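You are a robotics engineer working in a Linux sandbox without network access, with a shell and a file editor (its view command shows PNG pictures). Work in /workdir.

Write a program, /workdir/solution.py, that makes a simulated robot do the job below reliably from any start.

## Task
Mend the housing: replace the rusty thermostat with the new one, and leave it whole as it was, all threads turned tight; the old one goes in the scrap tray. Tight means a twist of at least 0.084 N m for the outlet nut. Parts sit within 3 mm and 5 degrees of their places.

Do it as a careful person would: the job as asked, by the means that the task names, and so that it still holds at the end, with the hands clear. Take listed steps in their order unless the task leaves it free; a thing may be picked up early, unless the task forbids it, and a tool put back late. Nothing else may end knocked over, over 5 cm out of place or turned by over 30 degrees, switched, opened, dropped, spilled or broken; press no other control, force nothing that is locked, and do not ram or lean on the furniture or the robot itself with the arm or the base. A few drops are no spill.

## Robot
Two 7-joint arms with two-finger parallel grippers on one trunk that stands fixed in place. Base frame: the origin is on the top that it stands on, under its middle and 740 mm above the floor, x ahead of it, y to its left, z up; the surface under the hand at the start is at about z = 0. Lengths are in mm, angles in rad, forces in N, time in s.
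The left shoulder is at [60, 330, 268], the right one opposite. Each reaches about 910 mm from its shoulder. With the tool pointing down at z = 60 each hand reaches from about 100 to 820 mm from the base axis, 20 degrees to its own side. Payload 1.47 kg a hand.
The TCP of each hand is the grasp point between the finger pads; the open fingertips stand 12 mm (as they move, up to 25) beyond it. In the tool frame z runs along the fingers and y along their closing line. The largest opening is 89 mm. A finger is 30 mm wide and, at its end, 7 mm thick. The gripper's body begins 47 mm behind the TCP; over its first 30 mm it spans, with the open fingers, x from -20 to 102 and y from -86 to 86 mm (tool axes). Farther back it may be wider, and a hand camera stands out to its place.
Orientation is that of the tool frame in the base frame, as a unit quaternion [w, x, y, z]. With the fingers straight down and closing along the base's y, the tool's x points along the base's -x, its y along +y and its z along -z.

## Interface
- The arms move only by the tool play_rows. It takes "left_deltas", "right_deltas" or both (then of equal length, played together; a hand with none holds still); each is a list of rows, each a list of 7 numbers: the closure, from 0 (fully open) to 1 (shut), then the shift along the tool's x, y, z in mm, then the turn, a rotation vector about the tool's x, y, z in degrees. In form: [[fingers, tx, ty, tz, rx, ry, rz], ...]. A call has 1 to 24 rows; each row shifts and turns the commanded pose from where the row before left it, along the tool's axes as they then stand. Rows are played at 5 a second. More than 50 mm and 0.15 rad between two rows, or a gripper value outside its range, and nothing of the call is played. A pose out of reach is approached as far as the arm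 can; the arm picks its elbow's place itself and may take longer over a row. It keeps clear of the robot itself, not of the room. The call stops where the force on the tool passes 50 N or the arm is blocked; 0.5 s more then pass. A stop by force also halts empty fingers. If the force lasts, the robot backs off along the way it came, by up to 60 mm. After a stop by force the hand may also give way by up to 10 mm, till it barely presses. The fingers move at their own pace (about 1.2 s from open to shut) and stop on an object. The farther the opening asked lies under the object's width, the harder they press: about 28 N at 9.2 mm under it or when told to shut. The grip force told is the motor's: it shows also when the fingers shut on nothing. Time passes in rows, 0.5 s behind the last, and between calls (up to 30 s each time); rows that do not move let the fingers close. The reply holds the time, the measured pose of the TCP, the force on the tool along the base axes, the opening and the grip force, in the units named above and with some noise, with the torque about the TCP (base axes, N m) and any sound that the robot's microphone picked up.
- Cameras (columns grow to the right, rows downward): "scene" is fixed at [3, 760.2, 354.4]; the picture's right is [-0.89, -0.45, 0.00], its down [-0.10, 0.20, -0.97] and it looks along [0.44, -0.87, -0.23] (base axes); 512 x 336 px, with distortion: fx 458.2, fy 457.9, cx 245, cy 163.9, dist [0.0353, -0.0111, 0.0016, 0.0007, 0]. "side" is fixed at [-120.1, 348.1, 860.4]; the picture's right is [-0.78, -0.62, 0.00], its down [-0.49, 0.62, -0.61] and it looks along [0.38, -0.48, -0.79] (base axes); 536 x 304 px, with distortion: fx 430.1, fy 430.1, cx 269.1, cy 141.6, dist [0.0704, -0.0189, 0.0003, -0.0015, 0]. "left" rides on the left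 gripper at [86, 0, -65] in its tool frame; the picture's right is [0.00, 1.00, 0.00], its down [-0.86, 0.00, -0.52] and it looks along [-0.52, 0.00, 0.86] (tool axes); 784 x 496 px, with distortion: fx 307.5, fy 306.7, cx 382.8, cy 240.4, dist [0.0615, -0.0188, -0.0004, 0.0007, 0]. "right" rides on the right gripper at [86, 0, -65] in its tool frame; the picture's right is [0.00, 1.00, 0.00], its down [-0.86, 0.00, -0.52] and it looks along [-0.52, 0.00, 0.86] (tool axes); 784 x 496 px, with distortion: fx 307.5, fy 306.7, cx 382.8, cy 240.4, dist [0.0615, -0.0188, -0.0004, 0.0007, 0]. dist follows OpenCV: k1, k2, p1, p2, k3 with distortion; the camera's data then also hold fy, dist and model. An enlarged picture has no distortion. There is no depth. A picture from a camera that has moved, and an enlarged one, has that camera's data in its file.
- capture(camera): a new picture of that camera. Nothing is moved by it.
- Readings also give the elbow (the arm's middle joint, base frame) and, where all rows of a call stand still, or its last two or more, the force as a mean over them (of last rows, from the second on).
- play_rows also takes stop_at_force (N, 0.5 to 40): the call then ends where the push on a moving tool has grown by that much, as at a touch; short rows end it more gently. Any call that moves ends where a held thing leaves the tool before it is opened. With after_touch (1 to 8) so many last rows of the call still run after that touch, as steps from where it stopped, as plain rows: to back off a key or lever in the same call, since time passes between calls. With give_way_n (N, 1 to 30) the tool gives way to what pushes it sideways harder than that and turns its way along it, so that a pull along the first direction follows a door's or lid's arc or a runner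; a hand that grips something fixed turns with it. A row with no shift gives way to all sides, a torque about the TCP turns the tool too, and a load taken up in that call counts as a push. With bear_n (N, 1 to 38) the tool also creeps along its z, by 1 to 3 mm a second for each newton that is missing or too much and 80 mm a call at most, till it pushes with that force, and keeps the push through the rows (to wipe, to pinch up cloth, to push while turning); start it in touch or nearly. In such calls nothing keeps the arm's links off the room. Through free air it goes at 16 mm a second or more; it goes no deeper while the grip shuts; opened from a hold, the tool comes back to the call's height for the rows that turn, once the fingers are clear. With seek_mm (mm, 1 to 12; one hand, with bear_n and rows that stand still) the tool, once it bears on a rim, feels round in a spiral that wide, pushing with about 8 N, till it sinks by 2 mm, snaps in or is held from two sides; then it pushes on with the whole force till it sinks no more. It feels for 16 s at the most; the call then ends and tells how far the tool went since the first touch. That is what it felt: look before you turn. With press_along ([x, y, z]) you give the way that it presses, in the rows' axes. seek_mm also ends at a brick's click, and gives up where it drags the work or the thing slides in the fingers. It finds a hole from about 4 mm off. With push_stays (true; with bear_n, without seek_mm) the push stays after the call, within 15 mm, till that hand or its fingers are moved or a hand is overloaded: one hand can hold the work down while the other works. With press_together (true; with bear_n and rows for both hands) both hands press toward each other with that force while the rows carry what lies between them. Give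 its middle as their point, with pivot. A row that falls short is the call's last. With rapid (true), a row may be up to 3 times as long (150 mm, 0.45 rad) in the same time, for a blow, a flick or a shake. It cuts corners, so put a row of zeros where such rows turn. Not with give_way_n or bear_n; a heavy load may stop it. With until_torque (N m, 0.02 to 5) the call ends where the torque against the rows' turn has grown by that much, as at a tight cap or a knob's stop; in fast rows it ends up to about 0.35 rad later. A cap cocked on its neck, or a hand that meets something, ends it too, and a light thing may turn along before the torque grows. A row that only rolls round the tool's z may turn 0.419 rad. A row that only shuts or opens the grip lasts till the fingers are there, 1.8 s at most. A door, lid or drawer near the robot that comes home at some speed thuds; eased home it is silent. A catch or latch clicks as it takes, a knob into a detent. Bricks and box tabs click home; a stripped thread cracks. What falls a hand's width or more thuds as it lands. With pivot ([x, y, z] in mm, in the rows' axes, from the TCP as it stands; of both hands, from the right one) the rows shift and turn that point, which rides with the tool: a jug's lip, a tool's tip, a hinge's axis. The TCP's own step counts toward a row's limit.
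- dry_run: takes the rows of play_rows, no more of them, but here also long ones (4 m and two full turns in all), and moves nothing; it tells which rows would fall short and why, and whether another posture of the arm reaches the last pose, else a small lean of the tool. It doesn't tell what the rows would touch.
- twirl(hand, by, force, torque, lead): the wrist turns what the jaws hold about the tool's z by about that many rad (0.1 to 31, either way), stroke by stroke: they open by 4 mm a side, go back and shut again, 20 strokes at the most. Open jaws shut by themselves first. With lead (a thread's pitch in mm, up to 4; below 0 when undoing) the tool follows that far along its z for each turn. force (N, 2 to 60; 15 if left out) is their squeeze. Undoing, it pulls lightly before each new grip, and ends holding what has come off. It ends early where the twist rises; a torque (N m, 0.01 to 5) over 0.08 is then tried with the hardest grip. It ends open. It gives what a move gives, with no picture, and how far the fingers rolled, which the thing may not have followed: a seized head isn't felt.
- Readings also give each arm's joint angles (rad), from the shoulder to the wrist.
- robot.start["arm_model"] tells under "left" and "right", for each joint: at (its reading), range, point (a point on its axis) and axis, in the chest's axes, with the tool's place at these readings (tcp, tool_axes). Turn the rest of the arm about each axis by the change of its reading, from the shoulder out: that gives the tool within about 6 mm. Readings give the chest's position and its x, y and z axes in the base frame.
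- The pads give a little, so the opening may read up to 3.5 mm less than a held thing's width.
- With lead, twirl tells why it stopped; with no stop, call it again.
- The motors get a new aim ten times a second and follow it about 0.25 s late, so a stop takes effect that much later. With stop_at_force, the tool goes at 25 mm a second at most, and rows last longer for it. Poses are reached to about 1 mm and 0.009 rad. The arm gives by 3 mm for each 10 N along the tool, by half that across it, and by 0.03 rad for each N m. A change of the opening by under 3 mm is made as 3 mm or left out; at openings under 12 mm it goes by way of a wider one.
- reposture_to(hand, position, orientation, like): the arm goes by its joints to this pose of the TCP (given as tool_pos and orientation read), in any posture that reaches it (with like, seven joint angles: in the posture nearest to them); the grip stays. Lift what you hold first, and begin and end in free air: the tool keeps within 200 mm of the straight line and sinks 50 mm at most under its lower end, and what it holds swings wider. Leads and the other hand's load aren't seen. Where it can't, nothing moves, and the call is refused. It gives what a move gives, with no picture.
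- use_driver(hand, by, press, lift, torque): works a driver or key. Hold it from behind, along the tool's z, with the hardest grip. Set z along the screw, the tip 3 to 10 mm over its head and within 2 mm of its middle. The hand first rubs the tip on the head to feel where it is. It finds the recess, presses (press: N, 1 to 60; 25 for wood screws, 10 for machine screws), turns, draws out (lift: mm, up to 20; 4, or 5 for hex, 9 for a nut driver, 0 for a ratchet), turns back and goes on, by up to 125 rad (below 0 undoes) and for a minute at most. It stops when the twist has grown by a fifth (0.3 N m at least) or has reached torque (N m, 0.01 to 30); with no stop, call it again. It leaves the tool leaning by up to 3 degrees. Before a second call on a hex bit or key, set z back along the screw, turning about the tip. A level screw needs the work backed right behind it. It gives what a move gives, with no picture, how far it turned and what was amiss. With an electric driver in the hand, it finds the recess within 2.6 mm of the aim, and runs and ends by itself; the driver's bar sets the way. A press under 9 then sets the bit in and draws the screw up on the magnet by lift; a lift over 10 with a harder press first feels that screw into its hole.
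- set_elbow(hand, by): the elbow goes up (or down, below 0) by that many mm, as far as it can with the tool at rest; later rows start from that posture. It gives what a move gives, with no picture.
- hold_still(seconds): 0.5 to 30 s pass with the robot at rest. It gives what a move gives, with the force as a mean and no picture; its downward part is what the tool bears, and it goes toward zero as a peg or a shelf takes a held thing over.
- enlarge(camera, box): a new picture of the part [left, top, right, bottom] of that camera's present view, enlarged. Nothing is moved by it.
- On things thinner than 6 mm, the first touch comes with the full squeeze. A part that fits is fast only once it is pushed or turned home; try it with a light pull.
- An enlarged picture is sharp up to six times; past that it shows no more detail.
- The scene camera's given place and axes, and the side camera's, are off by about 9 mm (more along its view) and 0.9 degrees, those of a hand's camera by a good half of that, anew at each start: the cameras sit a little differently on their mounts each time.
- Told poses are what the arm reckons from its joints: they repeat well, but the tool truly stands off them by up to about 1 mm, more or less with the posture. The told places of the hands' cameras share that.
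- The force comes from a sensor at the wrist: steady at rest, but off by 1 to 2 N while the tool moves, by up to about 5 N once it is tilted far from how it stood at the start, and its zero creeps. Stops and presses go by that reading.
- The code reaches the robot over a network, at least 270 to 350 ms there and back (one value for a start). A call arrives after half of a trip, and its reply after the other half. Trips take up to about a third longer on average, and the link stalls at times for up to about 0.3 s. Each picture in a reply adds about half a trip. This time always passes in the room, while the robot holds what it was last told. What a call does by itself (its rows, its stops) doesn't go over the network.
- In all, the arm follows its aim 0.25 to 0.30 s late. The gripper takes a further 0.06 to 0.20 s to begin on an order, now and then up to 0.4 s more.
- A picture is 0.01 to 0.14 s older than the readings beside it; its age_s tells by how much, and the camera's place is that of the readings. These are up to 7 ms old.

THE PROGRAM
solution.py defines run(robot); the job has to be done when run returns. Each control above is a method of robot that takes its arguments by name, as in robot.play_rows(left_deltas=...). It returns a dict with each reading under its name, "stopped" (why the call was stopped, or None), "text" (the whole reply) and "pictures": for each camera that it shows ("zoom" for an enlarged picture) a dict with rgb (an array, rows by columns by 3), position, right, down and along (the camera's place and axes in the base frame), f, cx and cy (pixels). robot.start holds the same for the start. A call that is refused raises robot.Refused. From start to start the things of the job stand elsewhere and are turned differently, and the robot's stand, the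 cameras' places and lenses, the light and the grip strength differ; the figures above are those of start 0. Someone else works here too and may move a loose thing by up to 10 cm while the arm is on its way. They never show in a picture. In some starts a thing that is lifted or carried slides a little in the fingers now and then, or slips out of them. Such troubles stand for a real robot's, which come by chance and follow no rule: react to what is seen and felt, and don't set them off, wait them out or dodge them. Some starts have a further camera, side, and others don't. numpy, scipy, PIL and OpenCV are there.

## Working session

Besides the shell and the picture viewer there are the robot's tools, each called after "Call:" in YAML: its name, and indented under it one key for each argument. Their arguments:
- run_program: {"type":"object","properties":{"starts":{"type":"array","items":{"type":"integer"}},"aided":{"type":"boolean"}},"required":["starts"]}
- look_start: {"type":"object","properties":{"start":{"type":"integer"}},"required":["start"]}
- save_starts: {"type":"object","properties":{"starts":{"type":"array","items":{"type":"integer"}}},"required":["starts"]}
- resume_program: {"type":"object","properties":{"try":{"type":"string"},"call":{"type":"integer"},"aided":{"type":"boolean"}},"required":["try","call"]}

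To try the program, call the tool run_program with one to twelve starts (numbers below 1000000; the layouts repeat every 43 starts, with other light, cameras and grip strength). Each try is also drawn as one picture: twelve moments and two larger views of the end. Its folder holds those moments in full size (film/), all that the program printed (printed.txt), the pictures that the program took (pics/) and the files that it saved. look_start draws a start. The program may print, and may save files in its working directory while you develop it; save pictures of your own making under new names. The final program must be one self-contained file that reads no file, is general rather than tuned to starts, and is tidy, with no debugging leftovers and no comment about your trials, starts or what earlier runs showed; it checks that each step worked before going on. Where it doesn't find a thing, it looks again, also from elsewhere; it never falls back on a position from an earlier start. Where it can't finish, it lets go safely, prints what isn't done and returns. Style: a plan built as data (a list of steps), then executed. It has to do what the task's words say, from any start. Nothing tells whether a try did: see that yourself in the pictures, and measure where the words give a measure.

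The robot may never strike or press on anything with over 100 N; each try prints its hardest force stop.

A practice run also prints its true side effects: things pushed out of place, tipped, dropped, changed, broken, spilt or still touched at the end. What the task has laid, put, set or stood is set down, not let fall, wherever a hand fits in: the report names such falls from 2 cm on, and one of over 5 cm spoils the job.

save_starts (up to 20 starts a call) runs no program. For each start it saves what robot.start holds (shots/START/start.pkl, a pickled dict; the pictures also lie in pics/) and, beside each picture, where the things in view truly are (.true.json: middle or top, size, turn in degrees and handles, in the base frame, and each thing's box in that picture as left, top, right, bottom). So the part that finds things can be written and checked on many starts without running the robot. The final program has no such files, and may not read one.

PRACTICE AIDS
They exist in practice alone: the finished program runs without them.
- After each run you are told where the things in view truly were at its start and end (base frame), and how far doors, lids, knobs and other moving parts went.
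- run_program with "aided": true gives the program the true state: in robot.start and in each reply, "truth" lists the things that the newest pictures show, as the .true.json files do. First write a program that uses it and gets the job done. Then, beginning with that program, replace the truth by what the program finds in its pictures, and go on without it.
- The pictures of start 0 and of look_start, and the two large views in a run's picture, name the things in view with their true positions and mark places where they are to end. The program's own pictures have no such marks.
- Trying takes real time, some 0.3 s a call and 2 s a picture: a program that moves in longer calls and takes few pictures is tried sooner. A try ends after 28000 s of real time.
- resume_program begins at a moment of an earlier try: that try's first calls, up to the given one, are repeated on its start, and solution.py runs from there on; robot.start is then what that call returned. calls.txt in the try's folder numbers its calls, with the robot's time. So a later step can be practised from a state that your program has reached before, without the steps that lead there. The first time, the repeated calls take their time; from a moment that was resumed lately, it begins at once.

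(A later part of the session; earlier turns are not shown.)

```bash
cd /workdir && sed -n 940,1460p solution.py
```

```text
    def reaches(self, pose):
        bend = self.wrist(pose)[0]
        return 105 < length(bend) < 640 and length(bend[:2]) > 70

    def flexed(self, pose):
        """How far the wrist is from being straight or bent backward, 1 at best."""
        bend, forearm, _ = self.wrist(pose)
        side = unit(np.cross(bend, DOWN))
        return pose[:3, 2] @ np.cross(side, forearm) + 0.6 * abs(pose[:3, 2] @ side)

    def row(self, shift=(0, 0, 0), turn=(0, 0, 0)):
        closure = float(np.clip(1 - self.opening / FULL_OPENING, 0, 1))
        return [closure] + [round(float(value), 1) for value in (*shift, *turn)]

    def path(self, goals, step, turn=8.2):
        """Poses from the commanded one through the goals that keep the last joint off its stops."""
        start, joint = self.command, self.sign * math.degrees(self.reading("joint angles")[6])
        for goal in goals:
            goal = nudged(goal, -self.error)
            way, lean = goal[:3, 3] - start[:3, 3], swing(start[:3, 2], goal[:3, 2])
            spin = turn_of(inverse(pose_of(turn=lean) @ start) @ goal)[2]
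            change = -spin - wrap(self.easy_yaw(goal[:3, 3]) - self.easy_yaw(start[:3, 3]))
            joint += change + wrap(self.roll(goal) - self.roll(start) - change)
            spin, joint = spin + joint - wrap(joint), wrap(joint)
            count = math.ceil(max(length(way) / step, math.hypot(spin, length(lean)) / turn, 1))
            for share in np.arange(1, count + 1) / count:
                yield nudged(start, [*way * share, *lean * share]) @ upright(0, 0, 0, spin * share)
            start = goal

    def rows_along(self, poses):
        rows, now = [], self.command
        for pose in poses:
            change = inverse(now) @ pose
            rows.append(self.row(change[:3, 3], turn_of(change)))
            now = now @ pose_of(rows[-1][1:4], rows[-1][4:])
        return rows

    def can(self, *goals):
        """Whether the arm can travel to these poses in turn."""
        way = [self.pose]
        for goal in goals:
            way += self.route(way[-1], goal, TRAVEL_HEIGHT) + [goal]
        if min(map(self.flexed, self.path(way[1:], 150, 20))) < 0.3:
            return False
        rows = self.rows_along(self.path(way[1:], 400, 60))[:24]
        try:
            return "every row is in reach" in self.robot.dry_run(**{self.side + "_deltas": rows})["text"]
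        except self.robot.Refused:
            return False

    def play(self, rows, **options):
        """Play rows. Returns why they were stopped, or None."""
        for first in range(0, len(rows), 24):
            batch, before = rows[first:first + 24], self.told()
            reply = self.call("play_rows", **{self.side + "_deltas": batch}, **options)
            end = functools.reduce(lambda pose, row: pose @ pose_of(row[1:4], row[4:]), batch, self.command)
            if reply["stopped"]:
                self.catch_up(before, end)
                return reply["stopped"]
            off = inverse(end) @ self.told()
            if length(off[:3, 3]) > 10 or length(turn_of(off)) > 6:
                self.command = self.told()
                raise Balk(end, f"the {self.side} arm fell short of its goal")
            self.command = end
        return None

    def catch_up(self, before, end):
        """Work out where the commanded pose was left by a call that stopped short of its end."""
        told, way = self.told(), unit(end[:3, 3] - self.command[:3, 3])
        guess = shifted(self.command, *way * (way @ (told[:3, 3] - before[:3, 3])))
        if length(turn_of(inverse(self.command) @ end)) > 3:
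            guess = nudged(guess, [0, 0, 0, 0, 0, yaw_of(told) - yaw_of(guess)])
        astray = length(guess[:3, 3] - told[:3, 3]) > 3 or length(turn_of(inverse(guess) @ told)) > 2
        self.command = told if astray else guess

    def move(self, *goals, step=45.0):
        """Go through free air."""
        stopped = self.play(self.rows_along(self.path(goals, step)))
        if stopped and "blocked" in stopped:
            raise Balk(goals[-1], f"the {self.side} arm was blocked")
        if stopped:
            raise Setback(f"the {self.side} arm was stopped: {stopped}")

    def raised(self, pose, height):
        """A pose raised to a height, or as far as the arm reaches."""
        poses = (shifted(pose, dz=dz) for dz in np.linspace(max(height - pose[2, 3], 0), 0, 16))
        return next(filter(self.reaches, poses), pose)

    def route(self, start, goal, height):
        """The poses on the way up from one pose and over to another."""
        way = [start, goal]
        if apart(*way) < 4 and length(turn_of(inverse(start) @ goal)) < 10:
            return []
        near, far = sorted(way, key=lambda pose: self.raised(pose, height)[2, 3], reverse=True)
        if self.raised(far, height)[2, 3] < height - 1:
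            way.insert(1, shifted(far, *(near[:2, 3] - far[:2, 3]) / 2))
        return [self.raised(pose, height) for pose in way]

    def travel(self, goal, height=TRAVEL_HEIGHT, step=45.0):
        """Go up, over and down to a pose; near the table the last stretch is felt."""
        brink = self.raised(goal, min(FELT_HEIGHT, height, goal[2, 3] + 50))
        self.move(*self.route(self.pose, goal, height), brink, step=step)
        self.raise_elbow()
        if brink[2, 3] > goal[2, 3] and self.feel(goal, 12, step=10):
            raise Touch(goal, f"the {self.side} hand met something on its way down")

    def feel(self, goal, force=4.0, step=4.0):
        """Go slowly to a pose. Returns whether something was met on the way."""
        return self.play(self.rows_along(self.path([goal], step)), stop_at_force=force) is not None

    def seek(self):
        """Feel round for the way on, with what is held bearing on a rim."""
        self.call("play_rows", **{self.side + "_deltas": [self.row()] * 2}, bear_n=6, seek_mm=3)
        self.command = self.told()

    def grip(self, opening):
        self.opening = opening
        self.play([self.row()])

    def wait(self, seconds):
        self.call("hold_still", seconds=seconds)

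    def raise_elbow(self):
        """Bring the elbow back over the line from shoulder to wrist, and unwind the arm if need be."""
        x, y = unit(self.wrist(self.command)[0][:2])
        if lean_of(self.command) < 10 and abs(np.subtract(self.reading("elbow"), self.shoulder) @ (-y, x, 0)) > 45:
            self.call("set_elbow", hand=self.side, by=150)
        if self.command[2, 3] > TRAVEL_HEIGHT - 5 and lean_of(self.command) < 10:
            self.unwind(self.command)

    def unwind(self, goal):
        """If a joint has run far from its usual place, go to a pose by the joints."""
        joints = self.reading("joint angles")
        if abs(joints[2]) < 1.4 and abs(joints[4]) < 1.9 and joints[5] > 0 and abs(joints[6]) < 3.03:
            return
        x, y, _ = goal[:3, 3] - self.shoulder
        like = [-self.sign * math.atan2(y, x), 0.2, 0, joints[3], 0, 1.0, self.sign * math.radians(self.roll(goal))]
        *turn, w = Rotation.from_matrix(goal[:3, :3]).as_quat().tolist()
        self.call("reposture_to", hand=self.side, position=goal[:3, 3].tolist(), orientation=[w, *turn], like=like)
        self.command = self.told()

    def look(self, free=True):
        """A picture of the hand camera. In free air its place also tells where the tool stands."""
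        picture = self.call("capture", camera=self.side)["pictures"][self.side]
        axes = Rotation.from_matrix(np.c_[picture["right"], picture["down"], picture["along"]])
        told = pose_of(picture["position"], axes.as_rotvec(degrees=True))
        tool = told @ inverse(CAMERA)
        if free:
            self.error = np.r_[tool[:3, 3] - self.command[:3, 3], turn_of(tool @ inverse(self.command))]
        return View(picture, told @ self.mount, fingers(self.width).at(tool), tool)


# ---------------------------------------------------------------- the job

CLEAR = 0.62            # the least share of its edges that a part must show beyond doubt
SEEN = 0.55             # when it is looked for
CONFIRMED = 0.45        # where it is expected
SUSPECTED = 0.3         # and to be worth a closer look
PITCH = 1.25            # of the studs' thread
STROKE = 240.0
TIGHT = 0.084
ON_TABLE = (2, 2, 0.5, 0.2, 0.2, 2)
IN_HAND = (0.6, 0.6, 2.5, 2, 2, 2)
ASIDES = ((0, 0), (0, 0), (0.8, 0), (-0.8, 0), (0, 0.8), (0, -0.8))


def levelled(pose, z=0.0):
    return upright(*pose[:2, 3], z, yaw_of(pose))


def stands(pose):
    return tilt_of(pose) < 7 and pose[2, 3] < 4


def alike(pose, other, period):
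    """The pose turned by whole periods until it stands most nearly like the other."""
    turned = yaw_of(other) - yaw_of(pose)
    return pose @ upright(0, 0, 0, turned - wrap(turned, period))


def equivalents(part, pose, hold):
    """The tool poses that have a held part at a pose, or at one that looks the same."""
    return [pose @ upright(0, 0, 0, turn) @ inverse(hold) for turn in np.arange(0, 360, part.period)]


@dataclasses.dataclass
class Move:
    """One way to pick a part up and let it go otherwise."""
    cost: float
    grasp: Grasp
    rest: np.ndarray                # how it lies afterwards
    release: np.ndarray             # and how when it is let go


def strain(part, pose, grasp, sink):
    """How awkward a grasp is on a part that lies on the table; the fingers may go that far below the part."""
    tool = pose @ grasp.tool
    if lean_of(tool) > 70:
        return math.inf
    spare = lowest(tool, grasp.opening) - part.model.bottom(pose)
    return math.inf if spare < -sink else 0.01 * lean_of(tool) ** 2 + 60 * abs(tool[2, 1]) - 4 * min(spare, 2)


def detour(rest):
    """The cost of the further moves that a part needs from a rest: one, or two if it lies upside down."""
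    return 0 if stands(rest) else tilt_of(rest) + (360 if tilt_of(rest) > 170 else 150)


def moves(part, pose):
    """The moves that leave a part no farther from upright."""
    for grasp, firmness in grasps(part):
        pick = strain(part, pose, grasp, 3) - 2 * firmness
        for rest, sway in itertools.product(rests(part), {0, part.sway / 2, part.sway}):
            if pick < math.inf and tilt_of(rest) < tilt_of(pose) + 15 and (stands(rest) or sway < part.sway):
                easing = pose_of(turn=sway * unit(swing((rest @ grasp.tool)[:3, 2], DOWN)))
                release = grounded(part, easing @ rest)
                cost = pick + strain(part, release, grasp, 8) + 1.5 * sway + detour(rest)
                if cost < math.inf:
                    yield Move(cost, grasp, rest, release)


def next_grasp(part, rest):
    return min(moves(part, rest), key=lambda move: move.cost).grasp


def mismatch(part, pose, other):
    """How far a part's holes, or else its middle, lie apart at two poses, along each axis."""
    marks = [(-STUD, 0, 0), (STUD, 0, 0)] if part.period == 360 else [(0, 0, 0)]
    return np.abs(apply(pose, marks) - apply(other, marks)).max(axis=0)


class Job:
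    """What is known of the work, and the steps that change it."""

    def __init__(self, robot):
        self.arms = [Arm(robot, side) for side in ("left", "right")]
        self.arm, self.idle = None, None
        self.table = TableMap()
        self.poses = {}                 # where each thing was last seen
        self.scores = {}                # how well it showed while the table was surveyed
        self.seated = {RUSTY, GASKET, OUTLET, *NUTS}
        self.upset = {NEW}              # parts that may lie otherwise than upright
        self.balks = []                 # tool poses that the hand could not get to
        self.held, self.hold = None, None       # the part in the hand and its pose in tool axes
        self.grasped = None             # the grasp that it was taken with

    # ---- seeing

    def pose(self, part):
        if part is self.held:
            return self.arm.pose @ self.hold
        return self.poses[HOUSING] @ part.seat if part in self.seated else self.poses[part]

    def loose(self):
        """The parts that are known to stand on the table."""
        return [part for part in self.poses if part not in (HOUSING, TRAY, self.held, *self.seated)]

    def assembly(self):
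        """The housing with all that sits on it."""
        return HOUSING.model + total(part.model.at(part.seat) for part in self.seated)

    def screen(self, view, *parts):
        """Whatever may stand in front of these parts."""
        tall = [HOUSING, *self.seated] + [OUTLET] * (OUTLET in self.loose() and OUTLET not in self.upset)
        models = [p.model.blind().at(shifted(self.pose(p), dz=-0.8)) for p in tall if p not in parts]
        if self.held not in (None, *parts):
            models.append(self.held.model.blind().at(view.tool @ self.hold))
        return total(models)

    def follow(self, part, view, guess=None, spread=ON_TABLE):
        """Measure a part that is about where it is expected. Returns its pose, or None."""
        guess = levelled(self.poses[part]) if guess is None else guess
        leads = [OUTLET] if part is HOUSING and OUTLET in self.seated else []
        model = part.model + total(lead.model.at(lead.seat) for lead in leads)
        pose, support = fit(model, guess, [view], spread, self.screen(view, part, *leads), (10, 5, 3, 2, 2))
        if leads:
            pose, _ = fit(part.model, pose, [view], np.divide(spread, 4), self.screen(view, part), (2, 2))
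        return pose if support >= CONFIRMED else None

    def follow_housing(self, view):
        pose = self.follow(HOUSING, view)
        if pose is None:
            raise Setback("the housing is not where it was")
        self.poses[HOUSING] = pose

    def look_alikes(self, part):
        """Poses of the things that a part could be mistaken for, and how far to keep from each."""
        if part in NUTS:
            return [(self.pose(nut), 10) for nut in NUTS if nut is not part and nut is not self.held]
        return [(self.poses[TRAY], 90)] if part in (NEW, RUSTY) and TRAY in self.poses else []

    def spot(self, part, view, around, radius, slack=1.0, least=SEEN):
        """Look for a thing that stands on the table. Returns how well it showed, or 0."""
        model = self.assembly() if part is HOUSING else part.model + part.alone
        screen = self.screen(view, part) if HOUSING in self.poses and part is not HOUSING else Model()
        pose, score = recognise(view, part, model, around, radius, screen, slack, taken=self.look_alikes(part))
        if score < least:
            return 0
        if part is HOUSING and not self.seated & {OUTLET, GASKET}:
            pose = alike(pose, self.poses[HOUSING], 180)
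        self.poses[part] = levelled(pose)
        return score

    def traces(self, part, view):
        hues = {"brass", "rust"} if part.colour in ("brass", "rust") else {part.colour}
        twins = [other.model.blind().at(pose) for other, pose in self.others(part)
                 if other.colour in hues and other not in self.seated & {RUSTY, NEW}]
        return Traces(view, part.colour, total(twins) + SENSOR.at(self.poses[HOUSING]))

    def sighting(self, part, views, around, radius, tried=(), guess=None):
        """The pose, tipped or raised as it may be, in which pictures show a loose part best, and how well."""
        table, seat = self.table, apply(self.poses[HOUSING] @ shifted(part.seat, dz=part.entry / 2), part.model.middle)
        room = (self.head_room() > 0) & (table.distance(seat) < 450) & (table.cells[..., 0] > 60)
        traces, screen = [self.traces(part, view) for view in views], self.screen(views[0], part)
        places = lumps(traces, part.size, around, radius, functools.partial(table.at, room))
        places = [place for place in places if all(length((place - other)[:2]) > part.size for other in tried)][:3]
        if length((seat - around)[:2]) < radius:
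            places.append(seat)
        found = [(None, 0.0) if guess is None else settle(part, views, [guess], screen)]
        for place in places:
            found.append(settle(part, views, tumbled(part.model, traces, place, part.size), screen))
            if found[-1][1] > 0.7:
                break
        return max(found, key=lambda result: result[1])

    def lookouts(self, part):
        """Tool poses to look for a thing from, with the middle and radius of the search."""
        arm, housing = self.arm, self.poses[HOUSING][:3, 3]
        if part in self.poses:
            place = self.poses[part][:3, 3]
            yield self.above(place, TRAVEL_HEIGHT), place, 130
            yield self.above(place, 300, arm.easy_yaw(place)), place, 220
        middle = (housing + arm.shoulder) / 2
        for place in (housing, middle + 0.3 * (housing - middle)):
            for roll in (-110, 0, 110):
                yield self.above(place, 340, arm.easy_yaw(place) + roll), place, 450

    def look_from(self, lookout):
        """A picture from a pose, or from as near it as the arm gets."""
        with contextlib.suppress(Balk):
            self.go(lookout)
        return self.arm.look()

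    def locate(self, part):
        """Go over a thing and find it, from elsewhere if need be."""
        for lookout, around, radius in self.lookouts(part):
            view = self.look_from(lookout)
            if part is not HOUSING and self.spot(part, view, around, radius):
                return view
            pose = self.follow(part, view) if part in self.poses and radius < 300 else None
            if pose is not None:
                self.poses[part] = pose
                return view
            if part is HOUSING and self.spot(part, view, around, radius):
                return view
        raise Setback(f"the {part.name} is nowhere to be seen")

    def search(self, part):
        """Find a loose part however it lies: first from above, then from two places close by."""
        tried, self.arm.opening = [], 60
        for lookout, around, radius in self.lookouts(part):
            view = self.look_from(lookout)
            self.table.add(view)
            pose, score = self.sighting(part, [view], around, radius, tried)
            if score < (CLEAR if part.colour == HOUSING.colour else SUSPECTED):
                continue
            if score < 0.75 or not stands(pose) or part in NUTS:
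                tried.append(apply(pose, part.model.middle))
                views = self.close_views(part, tried[-1])
                if views:
                    pose, score = self.sighting(part, views, tried[-1], 30 + part.size / 2, guess=pose)
                elif score < 0.7:
                    continue
            if score >= SEEN:
                self.poses[part] = same_way(part, pose, self.poses.get(part, pose)) if part in NUTS else pose
                return
        raise Setback(f"the {part.name} is nowhere to be seen")

    def close_views(self, part, place):
        """Two pictures of a place from side by side, as low as the hand safely gets; none if it can't."""
        arm, obstacles, views = self.arm, self.obstacles(), []
        pairs = [[self.above(apply(upright(*place, yaw), (x, y, 0)), height, yaw) for y in (-35, 35)]
                 for x in (30, -25) for yaw in range(0, 360, 20)
                 for height in (place[2] + 2 * part.size + 55, 175 + part.size / 2)]
        pairs = [pair for pair in pairs if all(self.gaps(tool, obstacles).min() > 0 for tool in pair)]
        for tool in max(pairs, default=[],
                        key=lambda pair: min(self.ease(tool, obstacles) - 0.4 * tool[2, 3] for tool in pair)):
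            if not views:
                self.go(tool)
            elif arm.feel(tool, 12, step=10):
                raise Balk(tool, "the hand met something while it looked")
            views.append(arm.look())
        return views

    def follow_hold(self, view):
        """Measure how the held part sits in the hand; it may have slid down. Returns whether it was seen."""
        self.check_hold()
        part, known, screen = self.held, view.tool @ self.hold, self.screen(view, self.held)
        fits = [fit(part.model, shifted(known, dz=-slide), [view], IN_HAND, screen, (6, 4, 3, 2, 2))
                for slide in (0, 6, 12)]
        pose, support = max(fits, key=lambda result: result[1] - 0.007 * abs(result[0][2, 3] - known[2, 3]))
        if support >= (CONFIRMED if pose[2, 3] < known[2, 3] + 3 else 0.7) and mismatch(part, pose, known).max() > 0.5:
            self.hold = inverse(view.tool) @ pose
        return support >= CONFIRMED

    def check_hold(self):
        if self.held and self.arm.width < self.grasped.width - 5:
            part, self.poses[self.held] = self.held, levelled(self.pose(self.held))
            self.held = None
            self.upset.add(part)
            raise Setback(f"the {part.name} has slipped out of the fingers")

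    # ---- moving about

    def above(self, place, height, yaw=None):
        """A tool pose over a place, or as near it as the arm reaches."""
        arm = self.arm
        if yaw is None:
            roll = wrap(yaw_of(arm.pose) - arm.easy_yaw(place))
            yaw = arm.easy_yaw(place) + np.clip(roll, -130, 130)
        aside = np.subtract(place[:2], self.idle.shoulder[:2])
        way = self.idle.shoulder[:2] + unit(aside) * max(length(aside), 200) - arm.shoulder[:2]
        limit = math.sqrt(680 ** 2 - (height + 225 - arm.shoulder[2]) ** 2)
        return pointing_down((*arm.shoulder[:2] + unit(way) * np.clip(length(way), 170, limit), height), yaw)

    def off_robot(self):
        """The cells of the table that are clear of the robot's own feet."""
        feet = [arm.shoulder for arm in self.arms] + [np.array([20.0, 0.0])]
        return np.min([self.table.distance(foot) for foot in feet], axis=0) > 100

    def head_room(self):
        """For each cell of the table, how far it is from anything that may be tall."""
        table = self.table
        free = table.bare | table.low | (table.distance(self.poses[HOUSING][:3, 3]) < 100)
        room = table.room(free & self.off_robot())
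        _, islands = cv2.connectedComponents((room > 10).astype(np.uint8))
        mainland = islands == table.at(islands, self.poses[HOUSING][:2, 3])
        return room * cv2.dilate(mainland.astype(np.uint8), np.ones((5, 5), np.uint8))

    def obstacles(self):
        """For each kind of thing in the hand's way, how far each cell is from it, and its height."""
        table, outlet_on = self.table, OUTLET in self.seated
        found = [(self.head_room(), 300), (table.room(table.bare), 32), (np.zeros(table.SHAPE), 0),
                 (table.distance(self.poses[HOUSING][:3, 3]) - 60, 138 if outlet_on else STUD_TOP)]
        if OUTLET in self.loose():
            found.append((table.distance(self.poses[OUTLET][:3, 3]) - 60, 75))
        return [(np.maximum(distance, 0), height) for distance, height in found]

    def go(self, goal):
        """Travel to a pose: with a load slowly and just over the housing, and high up past anything tall."""
        arm, height = self.arm, TRAVEL_HEIGHT
        if self.held:
            drop = max(tool[2, 3] - self.held.model.bottom(tool @ self.hold) for tool in (arm.pose, goal))
            height = drop + (148 if OUTLET in self.seated else 122)
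        way = np.linspace(arm.pose[:2, 3], goal[:2, 3], 20)
        room = self.table.at(self.head_room(), way)
        if length(way[-1] - way[0]) > 60 and room.min() < (min(15, room[0], room[-1]) if self.held else 25):
            far = np.linalg.norm(way - arm.shoulder[:2], axis=1).max()
            height = np.clip(math.sqrt(max(695 ** 2 - far ** 2, 0)) + arm.shoulder[2] - 225, TRAVEL_HEIGHT, 345)
        try:
            arm.travel(goal, height, 20 if self.held else 45)
        finally:
            self.check_hold()

    def gaps(self, tool, obstacles):
        """How far the parts of the hand and the wrist keep from things."""
        arm, shape = self.arm, hand(30)
        balls = np.r_[np.c_[apply(tool, shape[:, :3]), shape[:, 3]], [[*arm.shoulder + arm.wrist(tool)[0], 65]]]
        return np.min([np.hypot(self.table.at(distance, balls[:, :2]), np.maximum(balls[:, 2] - height, 0))
                       for distance, height in obstacles], axis=0) - balls[:, 3]

    def ease(self, tool, obstacles):
        """How comfortable a tool pose is for the arm, and how clear the hand keeps of things."""
        arm, gaps, roll = self.arm, self.gaps(tool, obstacles), abs(self.arm.roll(tool))
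        balked = sum(130 * (tool[:3, :3] * balk[:3, :3]).sum(axis=0).clip(0).prod()
                     for balk in self.balks if apart(tool, balk) < 70)
        return (np.minimum(gaps, 30).sum() + 3 * np.minimum(gaps, 0).sum() - balked
                - 0.1 * roll - 5 * max(0, roll - EASY_ROLL) - 500 * max(0, 0.5 - arm.flexed(tool))
                - 500 * (not arm.reaches(shifted(tool, dz=45))))

    def clearance(self, tool, opening, *others):
        """How far the hand keeps off things, given with their poses, on its way to a grasp."""
        points = np.concatenate([apply(pose, thing.model.edges[::2, :3]) for thing, pose in others])
        points = points[np.argsort(np.linalg.norm(points - tool[:3, 3], axis=1))[:5000]]
        balls, gaps = hand(opening), []
        for distance in (0, 15, 30, 45, 70):
            local = apply(inverse(backed(tool, distance)), points)
            gaps.append(gripper(opening).gap(local))
            gaps.append((np.linalg.norm(local[:, None] - balls[:, :3], axis=2) - balls[:, 3]).min())
        return min(gaps)

    def others(self, part):
        """All the known things but one, with their poses."""
        return [(other, self.pose(other)) for other in {*self.seated, *self.poses} - {part}]

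    def easiest(self, part, pose, hold):
        """Of the equivalent tool poses, the easiest."""
        obstacles, others = self.obstacles(), self.others(part)
        return max(equivalents(part, pose, hold), key=lambda tool: self.ease(tool, obstacles)
                   + 30 * min(0, self.clearance(tool, part.grasp.opening, *others) - 3))

    def nearest(self, part, pose, hold):
        """Of the same poses, the one that needs the least turn of the hand."""
        return alike(pose, self.arm.pose @ hold, part.period) @ inverse(hold)

    def clear_view(self, part, pose, hold):
        """Of the same poses, the one whose camera stands farthest from the outlet's pipe."""
        pipe = self.poses[HOUSING] @ upright(0, 90, 0)
        tools = [tool for tool in equivalents(part, pose, hold) if abs(self.arm.roll(tool)) < EASY_ROLL]
        return max(tools, key=lambda tool: apart(tool @ CAMERA, pipe))

    def free_spot(self, part):
        """A place on the bare table where a part can be set down and fetched again; big parts choose first."""
        table = self.table
        away, reach = table.distance(self.poses[HOUSING][:3, 3]), table.distance(self.arm.shoulder)
        room = np.min([distance for distance, height in self.obstacles() if height > 50], axis=0)
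        free = table.bare & self.off_robot() & (away > 88)
        for other in self.loose():
            free &= table.distance(self.poses[other][:3, 3]) > other.radius
        for claimant in [big for big in (OUTLET, GASKET) if big in self.seated or big is part] + [part]:
            spare = table.room(free) - claimant.radius
```

```bash
cd /workdir && sed -n 1460,1990p solution.py
```

```text
            spare = table.room(free) - claimant.radius
            score = (2 * np.minimum(spare, 25) + 4 * np.minimum(spare, 0) + np.minimum(room, 90) - 0.15 * away
                     - 500 * ((reach < 220) | (reach > 620) | (table.distance(self.idle.shoulder) < 215)))
            spot = table.cells[np.unravel_index(np.argmax(score), score.shape)]
            free &= table.distance(spot) > claimant.radius
            if claimant is part:
                return spot

    def places(self, spot, rest, *tools):
        """The poses of a part in a rest at a spot; first those that suit these tool poses in its axes."""
        obstacles, now = self.obstacles(), yaw_of(self.arm.pose)

        def merit(place):
            turn = wrap(yaw_of(place @ tools[0]) - now)
            return sum(self.ease(place @ tool, obstacles) for tool in tools) - 0.1 * abs(turn)

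        start = now - yaw_of(rest @ tools[0])
        places = [upright(*spot, 0, start + turn) @ rest for turn in range(-180, 180, 15)]
        return sorted(places, key=merit, reverse=True)

    def put_away(self):
        """Set the held part down on the bare table, tipped as it is."""
        part, pose = self.held, self.pose(self.held)
        rest = np.eye(4) if tilt_of(pose) < 10 else grounded(part, shifted(pose, *-pose[:3, 3]))
        places = self.places(self.free_spot(part), rest, inverse(self.hold))
        self.set_down(next((place for place in places if self.arm.can(place @ inverse(self.hold))), places[0]))

    # ---- handling

    def grasp(self, part, grasp=None, choose=None):
        """Find a part and shut the fingers on it."""
        arm, seated, grasp = self.arm, part in self.seated, grasp or part.grasp
        if not seated:
            self.stand_up(part)
        hold, arm.opening = inverse(grasp.tool), grasp.opening
        view = self.locate(HOUSING if seated else part)
        pose = self.measure(part, view) if seated else self.poses[part]
        tool = (choose or self.easiest)(part, pose, hold)
        if not seated and (self.clearance(tool, grasp.opening, *self.others(part)) < 0 or not arm.reaches(tool)):
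            raise Balk(tool, f"the hand has no room at the {part.name}")
        self.go(backed(tool, grasp.hover))
        view = arm.look()
        if seated:
            self.follow_housing(view)
        self.close_on(part, grasp, self.nearest(part, self.measure(part, view, pose), hold))

    def close_on(self, part, grasp, tool):
        """Feel down to a grasp and shut the fingers; for a flat part they go down on the table."""
        arm, sunk = self.arm, max(0, -lowest(tool, grasp.width))
        met = arm.feel(backed(tool, grasp.hover - 8), 8, step=10) or arm.feel(tool, 5)
        if met and arm.pose[2, 3] > tool[2, 3] + sunk + 2.5:
            raise Balk(tool, f"the fingers met something on the way to the {part.name}")
        self.hold = inverse(arm.pose) @ tool @ inverse(grasp.tool)
        if sunk > 2:
            arm.move(shifted(arm.pose, dz=-1))
        arm.grip(0)
        if not (-3.5 if grasp is part.grasp else -7) < arm.width - grasp.width < 3.5:
            raise Setback(f"the fingers have not got the {part.name}")
        self.grasped = dataclasses.replace(grasp, width=min(grasp.width, arm.width))

    def stand_up(self, part):
        """See to it that a loose part stands upright on the table, where the hand can get at it."""
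        for _ in range(6):
            if part not in self.upset:
                return
            self.search(part)
            if stands(self.poses[part]) and all(apart(self.poses[part], balk) > 70 for balk in self.balks):
                self.poses[part] = levelled(self.poses[part])
                self.upset.discard(part)
            else:
                self.turn_over(part)
        raise Setback(f"the {part.name} won't stand")

    def turn_over(self, part):
        """Pinch a part where it can be had, and set it down in the open, upright or nearer to that."""
        arm, move = self.arm, None if self.under_outlet(part) else self.best_move(part)
        if move is None:
            self.make_room(part)
            return
        grasp, place = move
        arm.opening = grasp.opening
        self.go(backed(self.poses[part] @ grasp.tool, grasp.hover))
        view = arm.look()
        pose, support = fit(part.model, self.poses[part], [view], (1, 1, 0.5, 1, 1, 2), self.screen(view, part),
                            (5, 3, 2, 2))
        if support < SUSPECTED:
            raise Setback(f"the {part.name} is not where it was")
        self.close_on(part, grasp, pose @ grasp.tool)
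        self.lift(part, 25)
        self.set_down(place)

    def best_move(self, part):
        """A grasp and a pose to let go in that bring a part as far toward upright as the arm can, or None."""
        pose, obstacles, spot, others = self.poses[part], self.obstacles(), self.free_spot(part), self.others(part)
        ease = functools.cache(lambda grasp: self.ease(pose @ grasp.tool, obstacles))
        gap = functools.cache(lambda grasp: self.clearance(pose @ grasp.tool, grasp.opening, (part, pose), *others))
        can = functools.cache(lambda grasp: self.arm.can(backed(pose @ grasp.tool, grasp.hover), pose @ grasp.tool))
        ranked = sorted(moves(part, pose), key=lambda move: move.cost - ease(move.grasp))
        for least, move in itertools.product((0, -3), ranked):
            grasp = move.grasp
            if gap(grasp) < least or not can(grasp):
                continue
            tools = [grasp.tool] + ([] if stands(move.rest) else [next_grasp(part, move.rest).tool])
            for place in self.places(spot, move.release, *tools)[:3]:
                tool = place @ grasp.tool
                if (self.clearance(tool, grasp.opening, (part, place), *others) >= least
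                        and self.arm.can(pose @ grasp.tool, tool, backed(tool, grasp.hover))):
                    return grasp, place
        return None

    def under_outlet(self, part):
        """Whether the loose outlet stands over a part."""
        if part is OUTLET or OUTLET not in self.loose():
            return False
        points, sky = apply(self.poses[part], part.model.edges[:, :3]), self.poses[part][:3, 3] - 1000 * DOWN
        return OUTLET.model.at(self.poses[OUTLET]).hides(points, sky).any()

    def make_room(self, part):
        """Move the biggest loose thing next to a part out of the way."""
        near = [other for other in self.loose() if other not in self.upset and other is not RUSTY
                and apart(self.poses[other], self.poses[part]) < other.radius + 80]
        if not near:
            raise Setback(f"the hand can't get at the {part.name}")
        other = max(near, key=lambda thing: thing.radius)
        self.grasp(other)
        self.lift(other, 45)
        self.put_away()

    def measure(self, part, view, guess=None, least=CONFIRMED):
        """The pose of a part that stands on the table or sits on the housing; a nut may be anywhere on its stud."""
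        place, on_stud = self.pose(part), part in NUTS and part in self.seated
        if part not in self.seated:
            place = levelled(place, self.poses[HOUSING][2, 3])
        start = upright(*place[:3, 3], yaw_of(place if guess is None else guess))
        guesses = [start @ upright(0, 0, z, turn) for z in ((0, 4, 8) if on_stud else [0])
                   for turn in ((0, 20, 40) if part in NUTS else [0])]
        spread = (2, 2, 0.5, 0.2, 0.2, 5)
        if part in self.seated:
            spread = (0.3, 0.3, 2, 0.2, 0.2, 8) if on_stud else (1, 1, 1, 0.2, 0.2, 5)
        screen = self.screen(view, part)
        pose, support = max((fit(part.model, guess, [view], spread, screen, (8, 5, 3, 2, 2)) for guess in guesses),
                            key=lambda result: result[1])
        if support < least:
            raise Setback(f"the {part.name} is not where it was")
        if on_stud:
            return upright(*place[:2, 3], max(place[2, 3], pose[2, 3]), yaw_of(pose))
        return levelled(pose, place[2, 3])

    def lift(self, part, height):
        """Draw the gripped part straight up, gently."""
        self.held, self.balks = part, []
        self.seated.discard(part)
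        stuck = self.arm.feel(shifted(self.arm.pose, dz=height), 12)
        self.check_hold()
        if stuck:
            raise Setback(f"the {part.name} sticks")

    def set_down(self, place):
        """Lower the held part to a pose until it touches, and let go. One that has swung round touches early."""
        arm, part, touched = self.arm, self.held, False
        try:
            self.go(shifted(place, dz=45) @ inverse(self.hold))
        except Touch:
            touched = True
        seen = self.follow_hold(arm.look(free=not touched))
        tool = place @ inverse(self.hold)
        for height, force, step in ((42, 6, 4), (14, 4, 4), (-8, 3.5, 2)):
            touched = touched or arm.feel(shifted(tool, dz=height), force, step)
        self.check_hold()
        if touched and arm.pose[2, 3] > tool[2, 3] + max(0, -lowest(tool, self.grasped.width)) + 8:
            if seen:
                self.table.bare &= self.table.distance(place[:3, 3]) > 50
                raise Setback(f"something is in the way of the {part.name}")
            self.upset.add(part)
        self.let_go(place)

    def let_go(self, place):
        self.poses[self.held], self.held = place, None
        self.back_off()

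    def back_off(self):
        self.arm.grip(self.grasped.opening)
        self.arm.move(backed(self.arm.pose, self.grasped.hover), step=20)

    def line_up(self, height, aside):
        """Bring the held part exactly over its seat by sight. Returns the tool's pose at the seat."""
        arm, part = self.arm, self.held
        for count in range(4):
            seat = levelled(self.poses[HOUSING], self.poses[HOUSING][2, 3]) @ part.seat
            tool = shifted(self.nearest(part, seat, self.hold), *aside)
            goal = shifted(tool, dz=height)
            if count == 3 or (mismatch(part, goal @ self.hold, self.pose(part)) < (0.35, 0.35, 1)).all():
                break
            arm.move(goal, step=15)
            view = arm.look()
            self.follow_hold(view)
            self.follow_housing(view)
        return tool

    def insert(self, depth, choose=None):
        """Lower the held part onto the housing until it is at most that far over its seat."""
        arm, part = self.arm, self.held
        tool = (choose or self.easiest)(part, self.poses[HOUSING] @ part.seat, self.hold)
        self.go(shifted(tool, dz=(148 if OUTLET in self.seated else 116) - part.seat[2, 3]))
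        view = arm.look()
        self.follow_hold(view)
        self.follow_housing(view)
        for aside in ASIDES:
            tool = self.line_up(part.entry + 4, aside)
            arm.feel(shifted(tool, dz=depth - 4), 4, step=2)
            if part in NUTS and arm.pose[2, 3] - tool[2, 3] >= depth:
                arm.seek()
            self.check_hold()
            if arm.pose[2, 3] - tool[2, 3] < depth:
                return
            arm.move(shifted(arm.pose, dz=tool[2, 3] + part.entry + 7 - arm.pose[2, 3]), step=4)
        raise Setback(f"the {part.name} does not go onto its seat")

    def regrip(self, sweep):
        """Rows that let go of a nut, turn the hand by a sweep and take the nut again."""
        arm, count = self.arm, math.ceil(abs(sweep) / 24)
        arm.opening = 21
        rows = [arm.row()] + [arm.row(turn=(0, 0, -sweep / count))] * count
        arm.opening = 0
        return rows + [arm.row()]

    def stroke(self, sweep, step=24.0, pitch=PITCH):
        """Rows that turn the held nut along its thread; below 0 is clockwise from above."""
        count = round(abs(sweep) / step)
        rises = np.diff(np.round(np.linspace(0, pitch * sweep / 360, count + 1), 1))
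        return [self.arm.row((0, 0, -rise), (0, 0, -sweep / count)) for rise in rises]

    def start_of_stroke(self, sweep):
        """A chooser of the grasp on a nut that leaves the wrist room for a stroke."""
        return lambda *grasp: min(equivalents(*grasp), key=lambda tool: abs(self.arm.roll(tool) + sweep / 2))

    # ---- the steps

    def find_housing(self):
        for x, pitch in ((370, 20), (460, 0), (400, 40)):
            for arm in self.arms:
                lookout = pointing_down((x, arm.sign * 150, 380), arm.sign * 15, pitch)
                arm.move(arm.raised(arm.pose, 360))
                arm.unwind(lookout)
                arm.travel(lookout, 340)
                self.survey(arm.look())
            if HOUSING in self.poses:
                return
        raise Setback("the housing is nowhere to be seen")

    def survey(self, view):
        """Note the bare table in a picture, and the things that it shows better than any before."""
        self.table.add(view)
        for part in (TRAY, NEW) if self.arm else (HOUSING, TRAY, NEW):
            best = self.scores.get(part, SEEN)
            score = self.spot(part, view, (450, 0), 480, slack=3, least=best)
            if score:
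                self.scores[part] = score
        if NEW in self.poses and TRAY in self.poses and apart(self.poses[NEW], self.poses[TRAY]) < 90:
            del self.poses[NEW], self.scores[NEW]

    def choose_arm(self):
        """The nearer arm on the side of the gasket's tab works; the other waits out of the way."""
        def cost(arm):
            x, y, _ = apply(inverse(self.poses[HOUSING]), arm.shoulder)
            return y > 0, math.hypot(x, y)
        self.arm, self.idle = sorted(self.arms, key=cost)
        idle = self.idle
        position = idle.shoulder + (430, -20 * idle.sign, 230)
        parked = pointing_down(position, idle.easy_yaw(position) - idle.sign * 135)
        idle.unwind(parked)
        idle.move(parked)

    def calibrate(self):
        """Find how the camera truly sits on the hand, from views of the housing all round."""
        arm, model, told, seen = self.arm, self.assembly(), [], []
        arm.mount = np.eye(4)
        for roll in (-120, 0, 120):
            place = self.poses[HOUSING][:3, 3]
            arm.travel(pointing_down((*place[:2], 215), arm.easy_yaw(place) + arm.sign * roll), 340)
            view = arm.look()
            pose, score = recognise(view, HOUSING, model, place, 130, slack=3)
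            if score < SEEN:
                self.locate(HOUSING)
                raise Setback("the housing is not where it was")
            pose, _ = fit(model, pose, [view], (2, 2, 3, 0.7, 0.7, 1), reaches=(6, 3, 2, 2, 2))
            self.poses[HOUSING] = levelled(pose)
            told.append(view.pose)
            seen.append(inverse(view.pose) @ pose)
            self.survey(view)

        def misfit(x):
            marks, twist = oblong(70, -100, 100, -100, 100), CAMERA[2, :3] @ x[6:]
            true, mount = apply(upright(x[0], x[1], 0, x[2]), marks), pose_of(x[3:6], x[6:])
            gaps = [apply(camera @ mount @ housing, marks) - true for camera, housing in zip(told, seen)]
            return np.append(gaps, twist)

        housing = self.poses[HOUSING]
        result = least_squares(misfit, [*housing[:2, 3], yaw_of(housing)] + [0] * 6)
        if np.abs(result.fun).max() > 1.2:
            raise Setback("the views of the housing disagree")
        arm.mount = pose_of(result.x[3:6], result.x[6:])
        self.poses[HOUSING] = upright(*result.x[:2], 0, result.x[2])

    def unscrew(self, part):
        arm = self.arm
        if part in self.seated:
            self.grasp(part, choose=self.start_of_stroke(STROKE))
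            for count in range(16):
                arm.play((self.regrip(-STROKE) if count else []) + self.stroke(STROKE))
                if count >= 9:
                    before = arm.pose
                    if not arm.feel(shifted(before, dz=7), 3.5, step=1.5):
                        break
                    arm.move(before)
            else:
                raise Setback(f"the {part.name} does not come off")
            self.lift(part, 10)
        self.lay_aside(part)

    def lay_aside(self, part):
        if part in self.seated:
            self.grasp(part)
            self.lift(part, part.entry + 6)
        if part is self.held:
            self.put_away()
        self.stand_up(part)
        self.locate(part)

    def peel_off(self, part):
        """The gasket tends to cling: it is given time to peel off while the studs still guide it."""
        if part in self.seated:
            self.grasp(part)
            for rise, looks in ((12, 8), (14, 20)):
                self.lift(part, rise)
                for _ in range(looks):
                    self.arm.wait(8)
                    if self.gasket_lies(self.arm.look(False)):
                        break
            self.lift(part, 14)
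        self.lay_aside(part)

    def gasket_lies(self, view):
        self.follow_housing(view)
        seat = self.pose(GASKET)
        _, support = fit(GASKET.model, seat, [view], (1, 1, 0.3, 0.3, 0.3, 1), self.screen(view, GASKET), (5, 3, 2, 2))
        return support > 0.73

    def tray_place(self, hold):
        """Where in the tray a thermostat that is held like this can be set, or None."""
        arm, tray, grasp = self.arm, levelled(self.poses[TRAY]), inverse(hold)
        towards = apply(inverse(tray), arm.shoulder)[:2]
        for limit in (15, 25, 34):
            x, y, _ = apply(tray, (*np.clip(towards, -limit, limit), 0))
            place = upright(x, y, 4, arm.easy_yaw((x, y)) - yaw_of(grasp))
            if all(arm.reaches(shifted(place, dz=dz) @ grasp) for dz in (0, 45)):
                return place
        return None

    def scrapped(self, view):
        """Whether a picture shows a solid disc of rust within the tray."""
        disc = np.r_[dots(24, 17, count=16), dots(24, 11, count=10), dots(24, 5, count=4)]
        places = (self.poses[TRAY] @ upright(x, y, 0) for x in range(-48, 49, 3) for y in range(-48, 49, 3))
        return RUSTY not in self.seated and any(view.has("rust", apply(place, disc)).mean() > 0.85 for place in places)

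    def scrap(self, part):
        if self.scrapped(self.locate(TRAY)):
            return
        choices = [leaning_grasp(pitch) for pitch in (0, 15, 25, 35, 42, 48)]
        self.grasp(part, next((g for g in choices if self.tray_place(inverse(g.tool)) is not None), choices[-1]))
        self.lift(part, 42 if part in self.seated else 15)
        place = self.tray_place(self.hold)
        if place is None:
            raise Setback("the scrap tray is out of reach")
        self.go(shifted(place, dz=45) @ inverse(self.hold))
        if self.follow(TRAY, self.arm.look()) is None:
            raise Setback("the scrap tray is not where it was")
        self.set_down(place)
        if not self.scrapped(self.arm.look()):
            raise Setback(f"the {part.name} is not in the scrap tray")

    def put_on(self, part, depth=1.5):
        """Fetch a part and set it on the housing, at most depth over its seat."""
        if part in self.seated:
            return
        self.grasp(part)
        view = self.arm.look(free=False)
        self.poses[part] = view.tool @ self.hold
        with contextlib.suppress(Setback):
            self.hold = inverse(view.tool) @ alike(self.measure(part, view), self.poses[part], part.period)
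        self.lift(part, 15)
        self.insert(depth, self.clear_view if part in NUTS else None)
        self.let_go(self.poses[HOUSING] @ part.seat)
        self.check_seat(part, self.arm.look())

    def check_seat(self, part, view):
        """Count a part as seated if the picture shows it there; one that has fallen there may lie askew."""
        if part is NEW and RUSTY in self.seated:
            return
        least = CLEAR if part in self.upset - self.seated else CONFIRMED
        self.seated.add(part)
        try:
            self.follow_housing(view)
            if part.shows(view, self.measure(part, view, least=least)) < SUSPECTED:
                raise Setback(f"the {part.name} is not on its seat")
        except Setback:
            self.seated.discard(part)
            raise
        self.upset.discard(part)

    def screw_on(self, part):
        arm = self.arm
        if part not in self.seated:
            self.put_on(part, 10.5)
        self.grasp(part, choose=self.start_of_stroke(-STROKE))
        home, floor = yaw_of(arm.pose), (self.pose(part) @ part.grasp.tool)[2, 3] + 1
        for _ in range(16):
            back = 60 * round(((home - yaw_of(arm.pose) + 30) % 360 - 30) / 60)
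            if back:
                arm.play(self.regrip(back))
            height = arm.pose[2, 3] - floor
            rows = self.stroke(-STROKE, 24 if height > 2.5 else 10, PITCH if height > 0 else 0)
            if arm.play(rows, until_torque=0.1) and self.tighten() > 1.25 * TIGHT:
                break
        else:
            raise Setback(f"the {part.name} does not get tight")
        self.back_off()
        view = arm.look()
        self.follow_housing(view)
        if self.measure(part, view)[2, 3] > self.pose(part)[2, 3] + 3:
            self.unscrew(part)
            raise Setback(f"the {part.name} has jammed above its seat")

    def tighten(self):
        """Turn the held nut on by small steps until it is well tight, or its corners spread the jaws.

        A light push keeps the housing from turning along. Returns the twist that the nut has taken."""
        arm, twists, twist = self.arm, [], 0.0
        arm.play([arm.row((0, 0, 1.5))])
        while len(twists) < 3 or (len(twists) < 16 and twist < 2 * TIGHT and arm.width < 14.1):
            arm.play(self.stroke(-3, 3))
            twists.append(arm.reading("wrist_torque")[2])
            twist = max(twist, sum(twists[-3:]) / 3)
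        arm.play([arm.row((0, 0, -1.5))])
        return twist

    def free_hand(self):
        """Get the hand clear of the work, and set down whatever it holds."""
        arm = self.arm
        if self.held is None:
            arm.grip(max(arm.opening, min(arm.width + 12, FULL_OPENING)))
        if arm.pose[2, 3] < 170:
            with contextlib.suppress(Setback):
                arm.feel(arm.raised(backed(arm.pose, 20), min(arm.pose[2, 3] + 60, 190)), 12)
        self.check_hold()
        if self.held:
            self.put_away()
        if lean_of(arm.pose) > 10:
            arm.feel(self.above(arm.pose[:3, 3], max(arm.pose[2, 3], TRAVEL_HEIGHT)), 12, step=15)

    def withdraw(self):
        if self.arm:
            self.free_hand()
            self.arm.move(self.arm.raised(self.arm.pose, 260))

    def recover(self, setback, *parts):
        """After a setback: empty the hand, see where the housing is, and whether the step's part is on it."""
        if isinstance(setback, Balk):
            self.balks.append(setback.tool)
        if self.arm is None:
            return
        self.free_hand()
        self.arm.unwind(self.above(self.arm.pose[:3, 3], 300))
        view = self.locate(HOUSING)
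        for part in parts:
            self.upset.add(part)
            with contextlib.suppress(Setback):
                self.check_seat(part, view)


def leaning_grasp(pitch):
    """A grasp on a thermostat's bridge with the fingers leaning, their lower corner just clear of it."""
    slope = max(math.tan(math.radians(pitch)), 1e-6)
    middle = (min(30 * math.cos(math.radians(pitch)), 10 / slope) - 10 * slope) / 2
    return dataclasses.replace(RUSTY.grasp, tool=pointing_down((middle, 0, 31.3), 0, pitch) @ pose_of((15, 0, -25)))


PLAN = [
    ("find the housing", Job.find_housing),
    ("choose the arm", Job.choose_arm),
    ("calibrate the hand camera", Job.calibrate),
    ("find the new thermostat and stand it up", Job.stand_up, NEW),
    ("take off the first nut", Job.unscrew, NUTS[0]),
    ("take off the second nut", Job.unscrew, NUTS[1]),
    ("take off the outlet", Job.peel_off, OUTLET),
    ("take off the gasket", Job.lay_aside, GASKET),
    ("put the rusty thermostat in the scrap tray", Job.scrap, RUSTY),
    ("seat the new thermostat", Job.put_on, NEW),
    ("put the gasket back", Job.put_on, GASKET),
    ("put the outlet back", Job.put_on, OUTLET),
    ("screw on the first nut", Job.screw_on, NUTS[0]),
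    ("screw on the second nut", Job.screw_on, NUTS[1]),
    ("check that the first nut is still tight", Job.screw_on, NUTS[0]),
    ("take the hand away", Job.withdraw),
]


def attempt(job, title, action, *parts):
    setback = None
    for _ in range(8):
        try:
            if setback:
                job.recover(setback, *parts)
            action(job, *parts)
            print("done:", title)
            return True
        except Setback as trouble:
            setback = trouble
            print(f"setback ({title}): {setback}")
    return False


def run(robot):
    job = Job(robot)
    for index, step in enumerate(PLAN):
        if not attempt(job, *step):
            attempt(job, *PLAN[-1])
            print("NOT DONE:", "; ".join(title for title, *_ in PLAN[index:-1] or PLAN[-1:]))
            return
```

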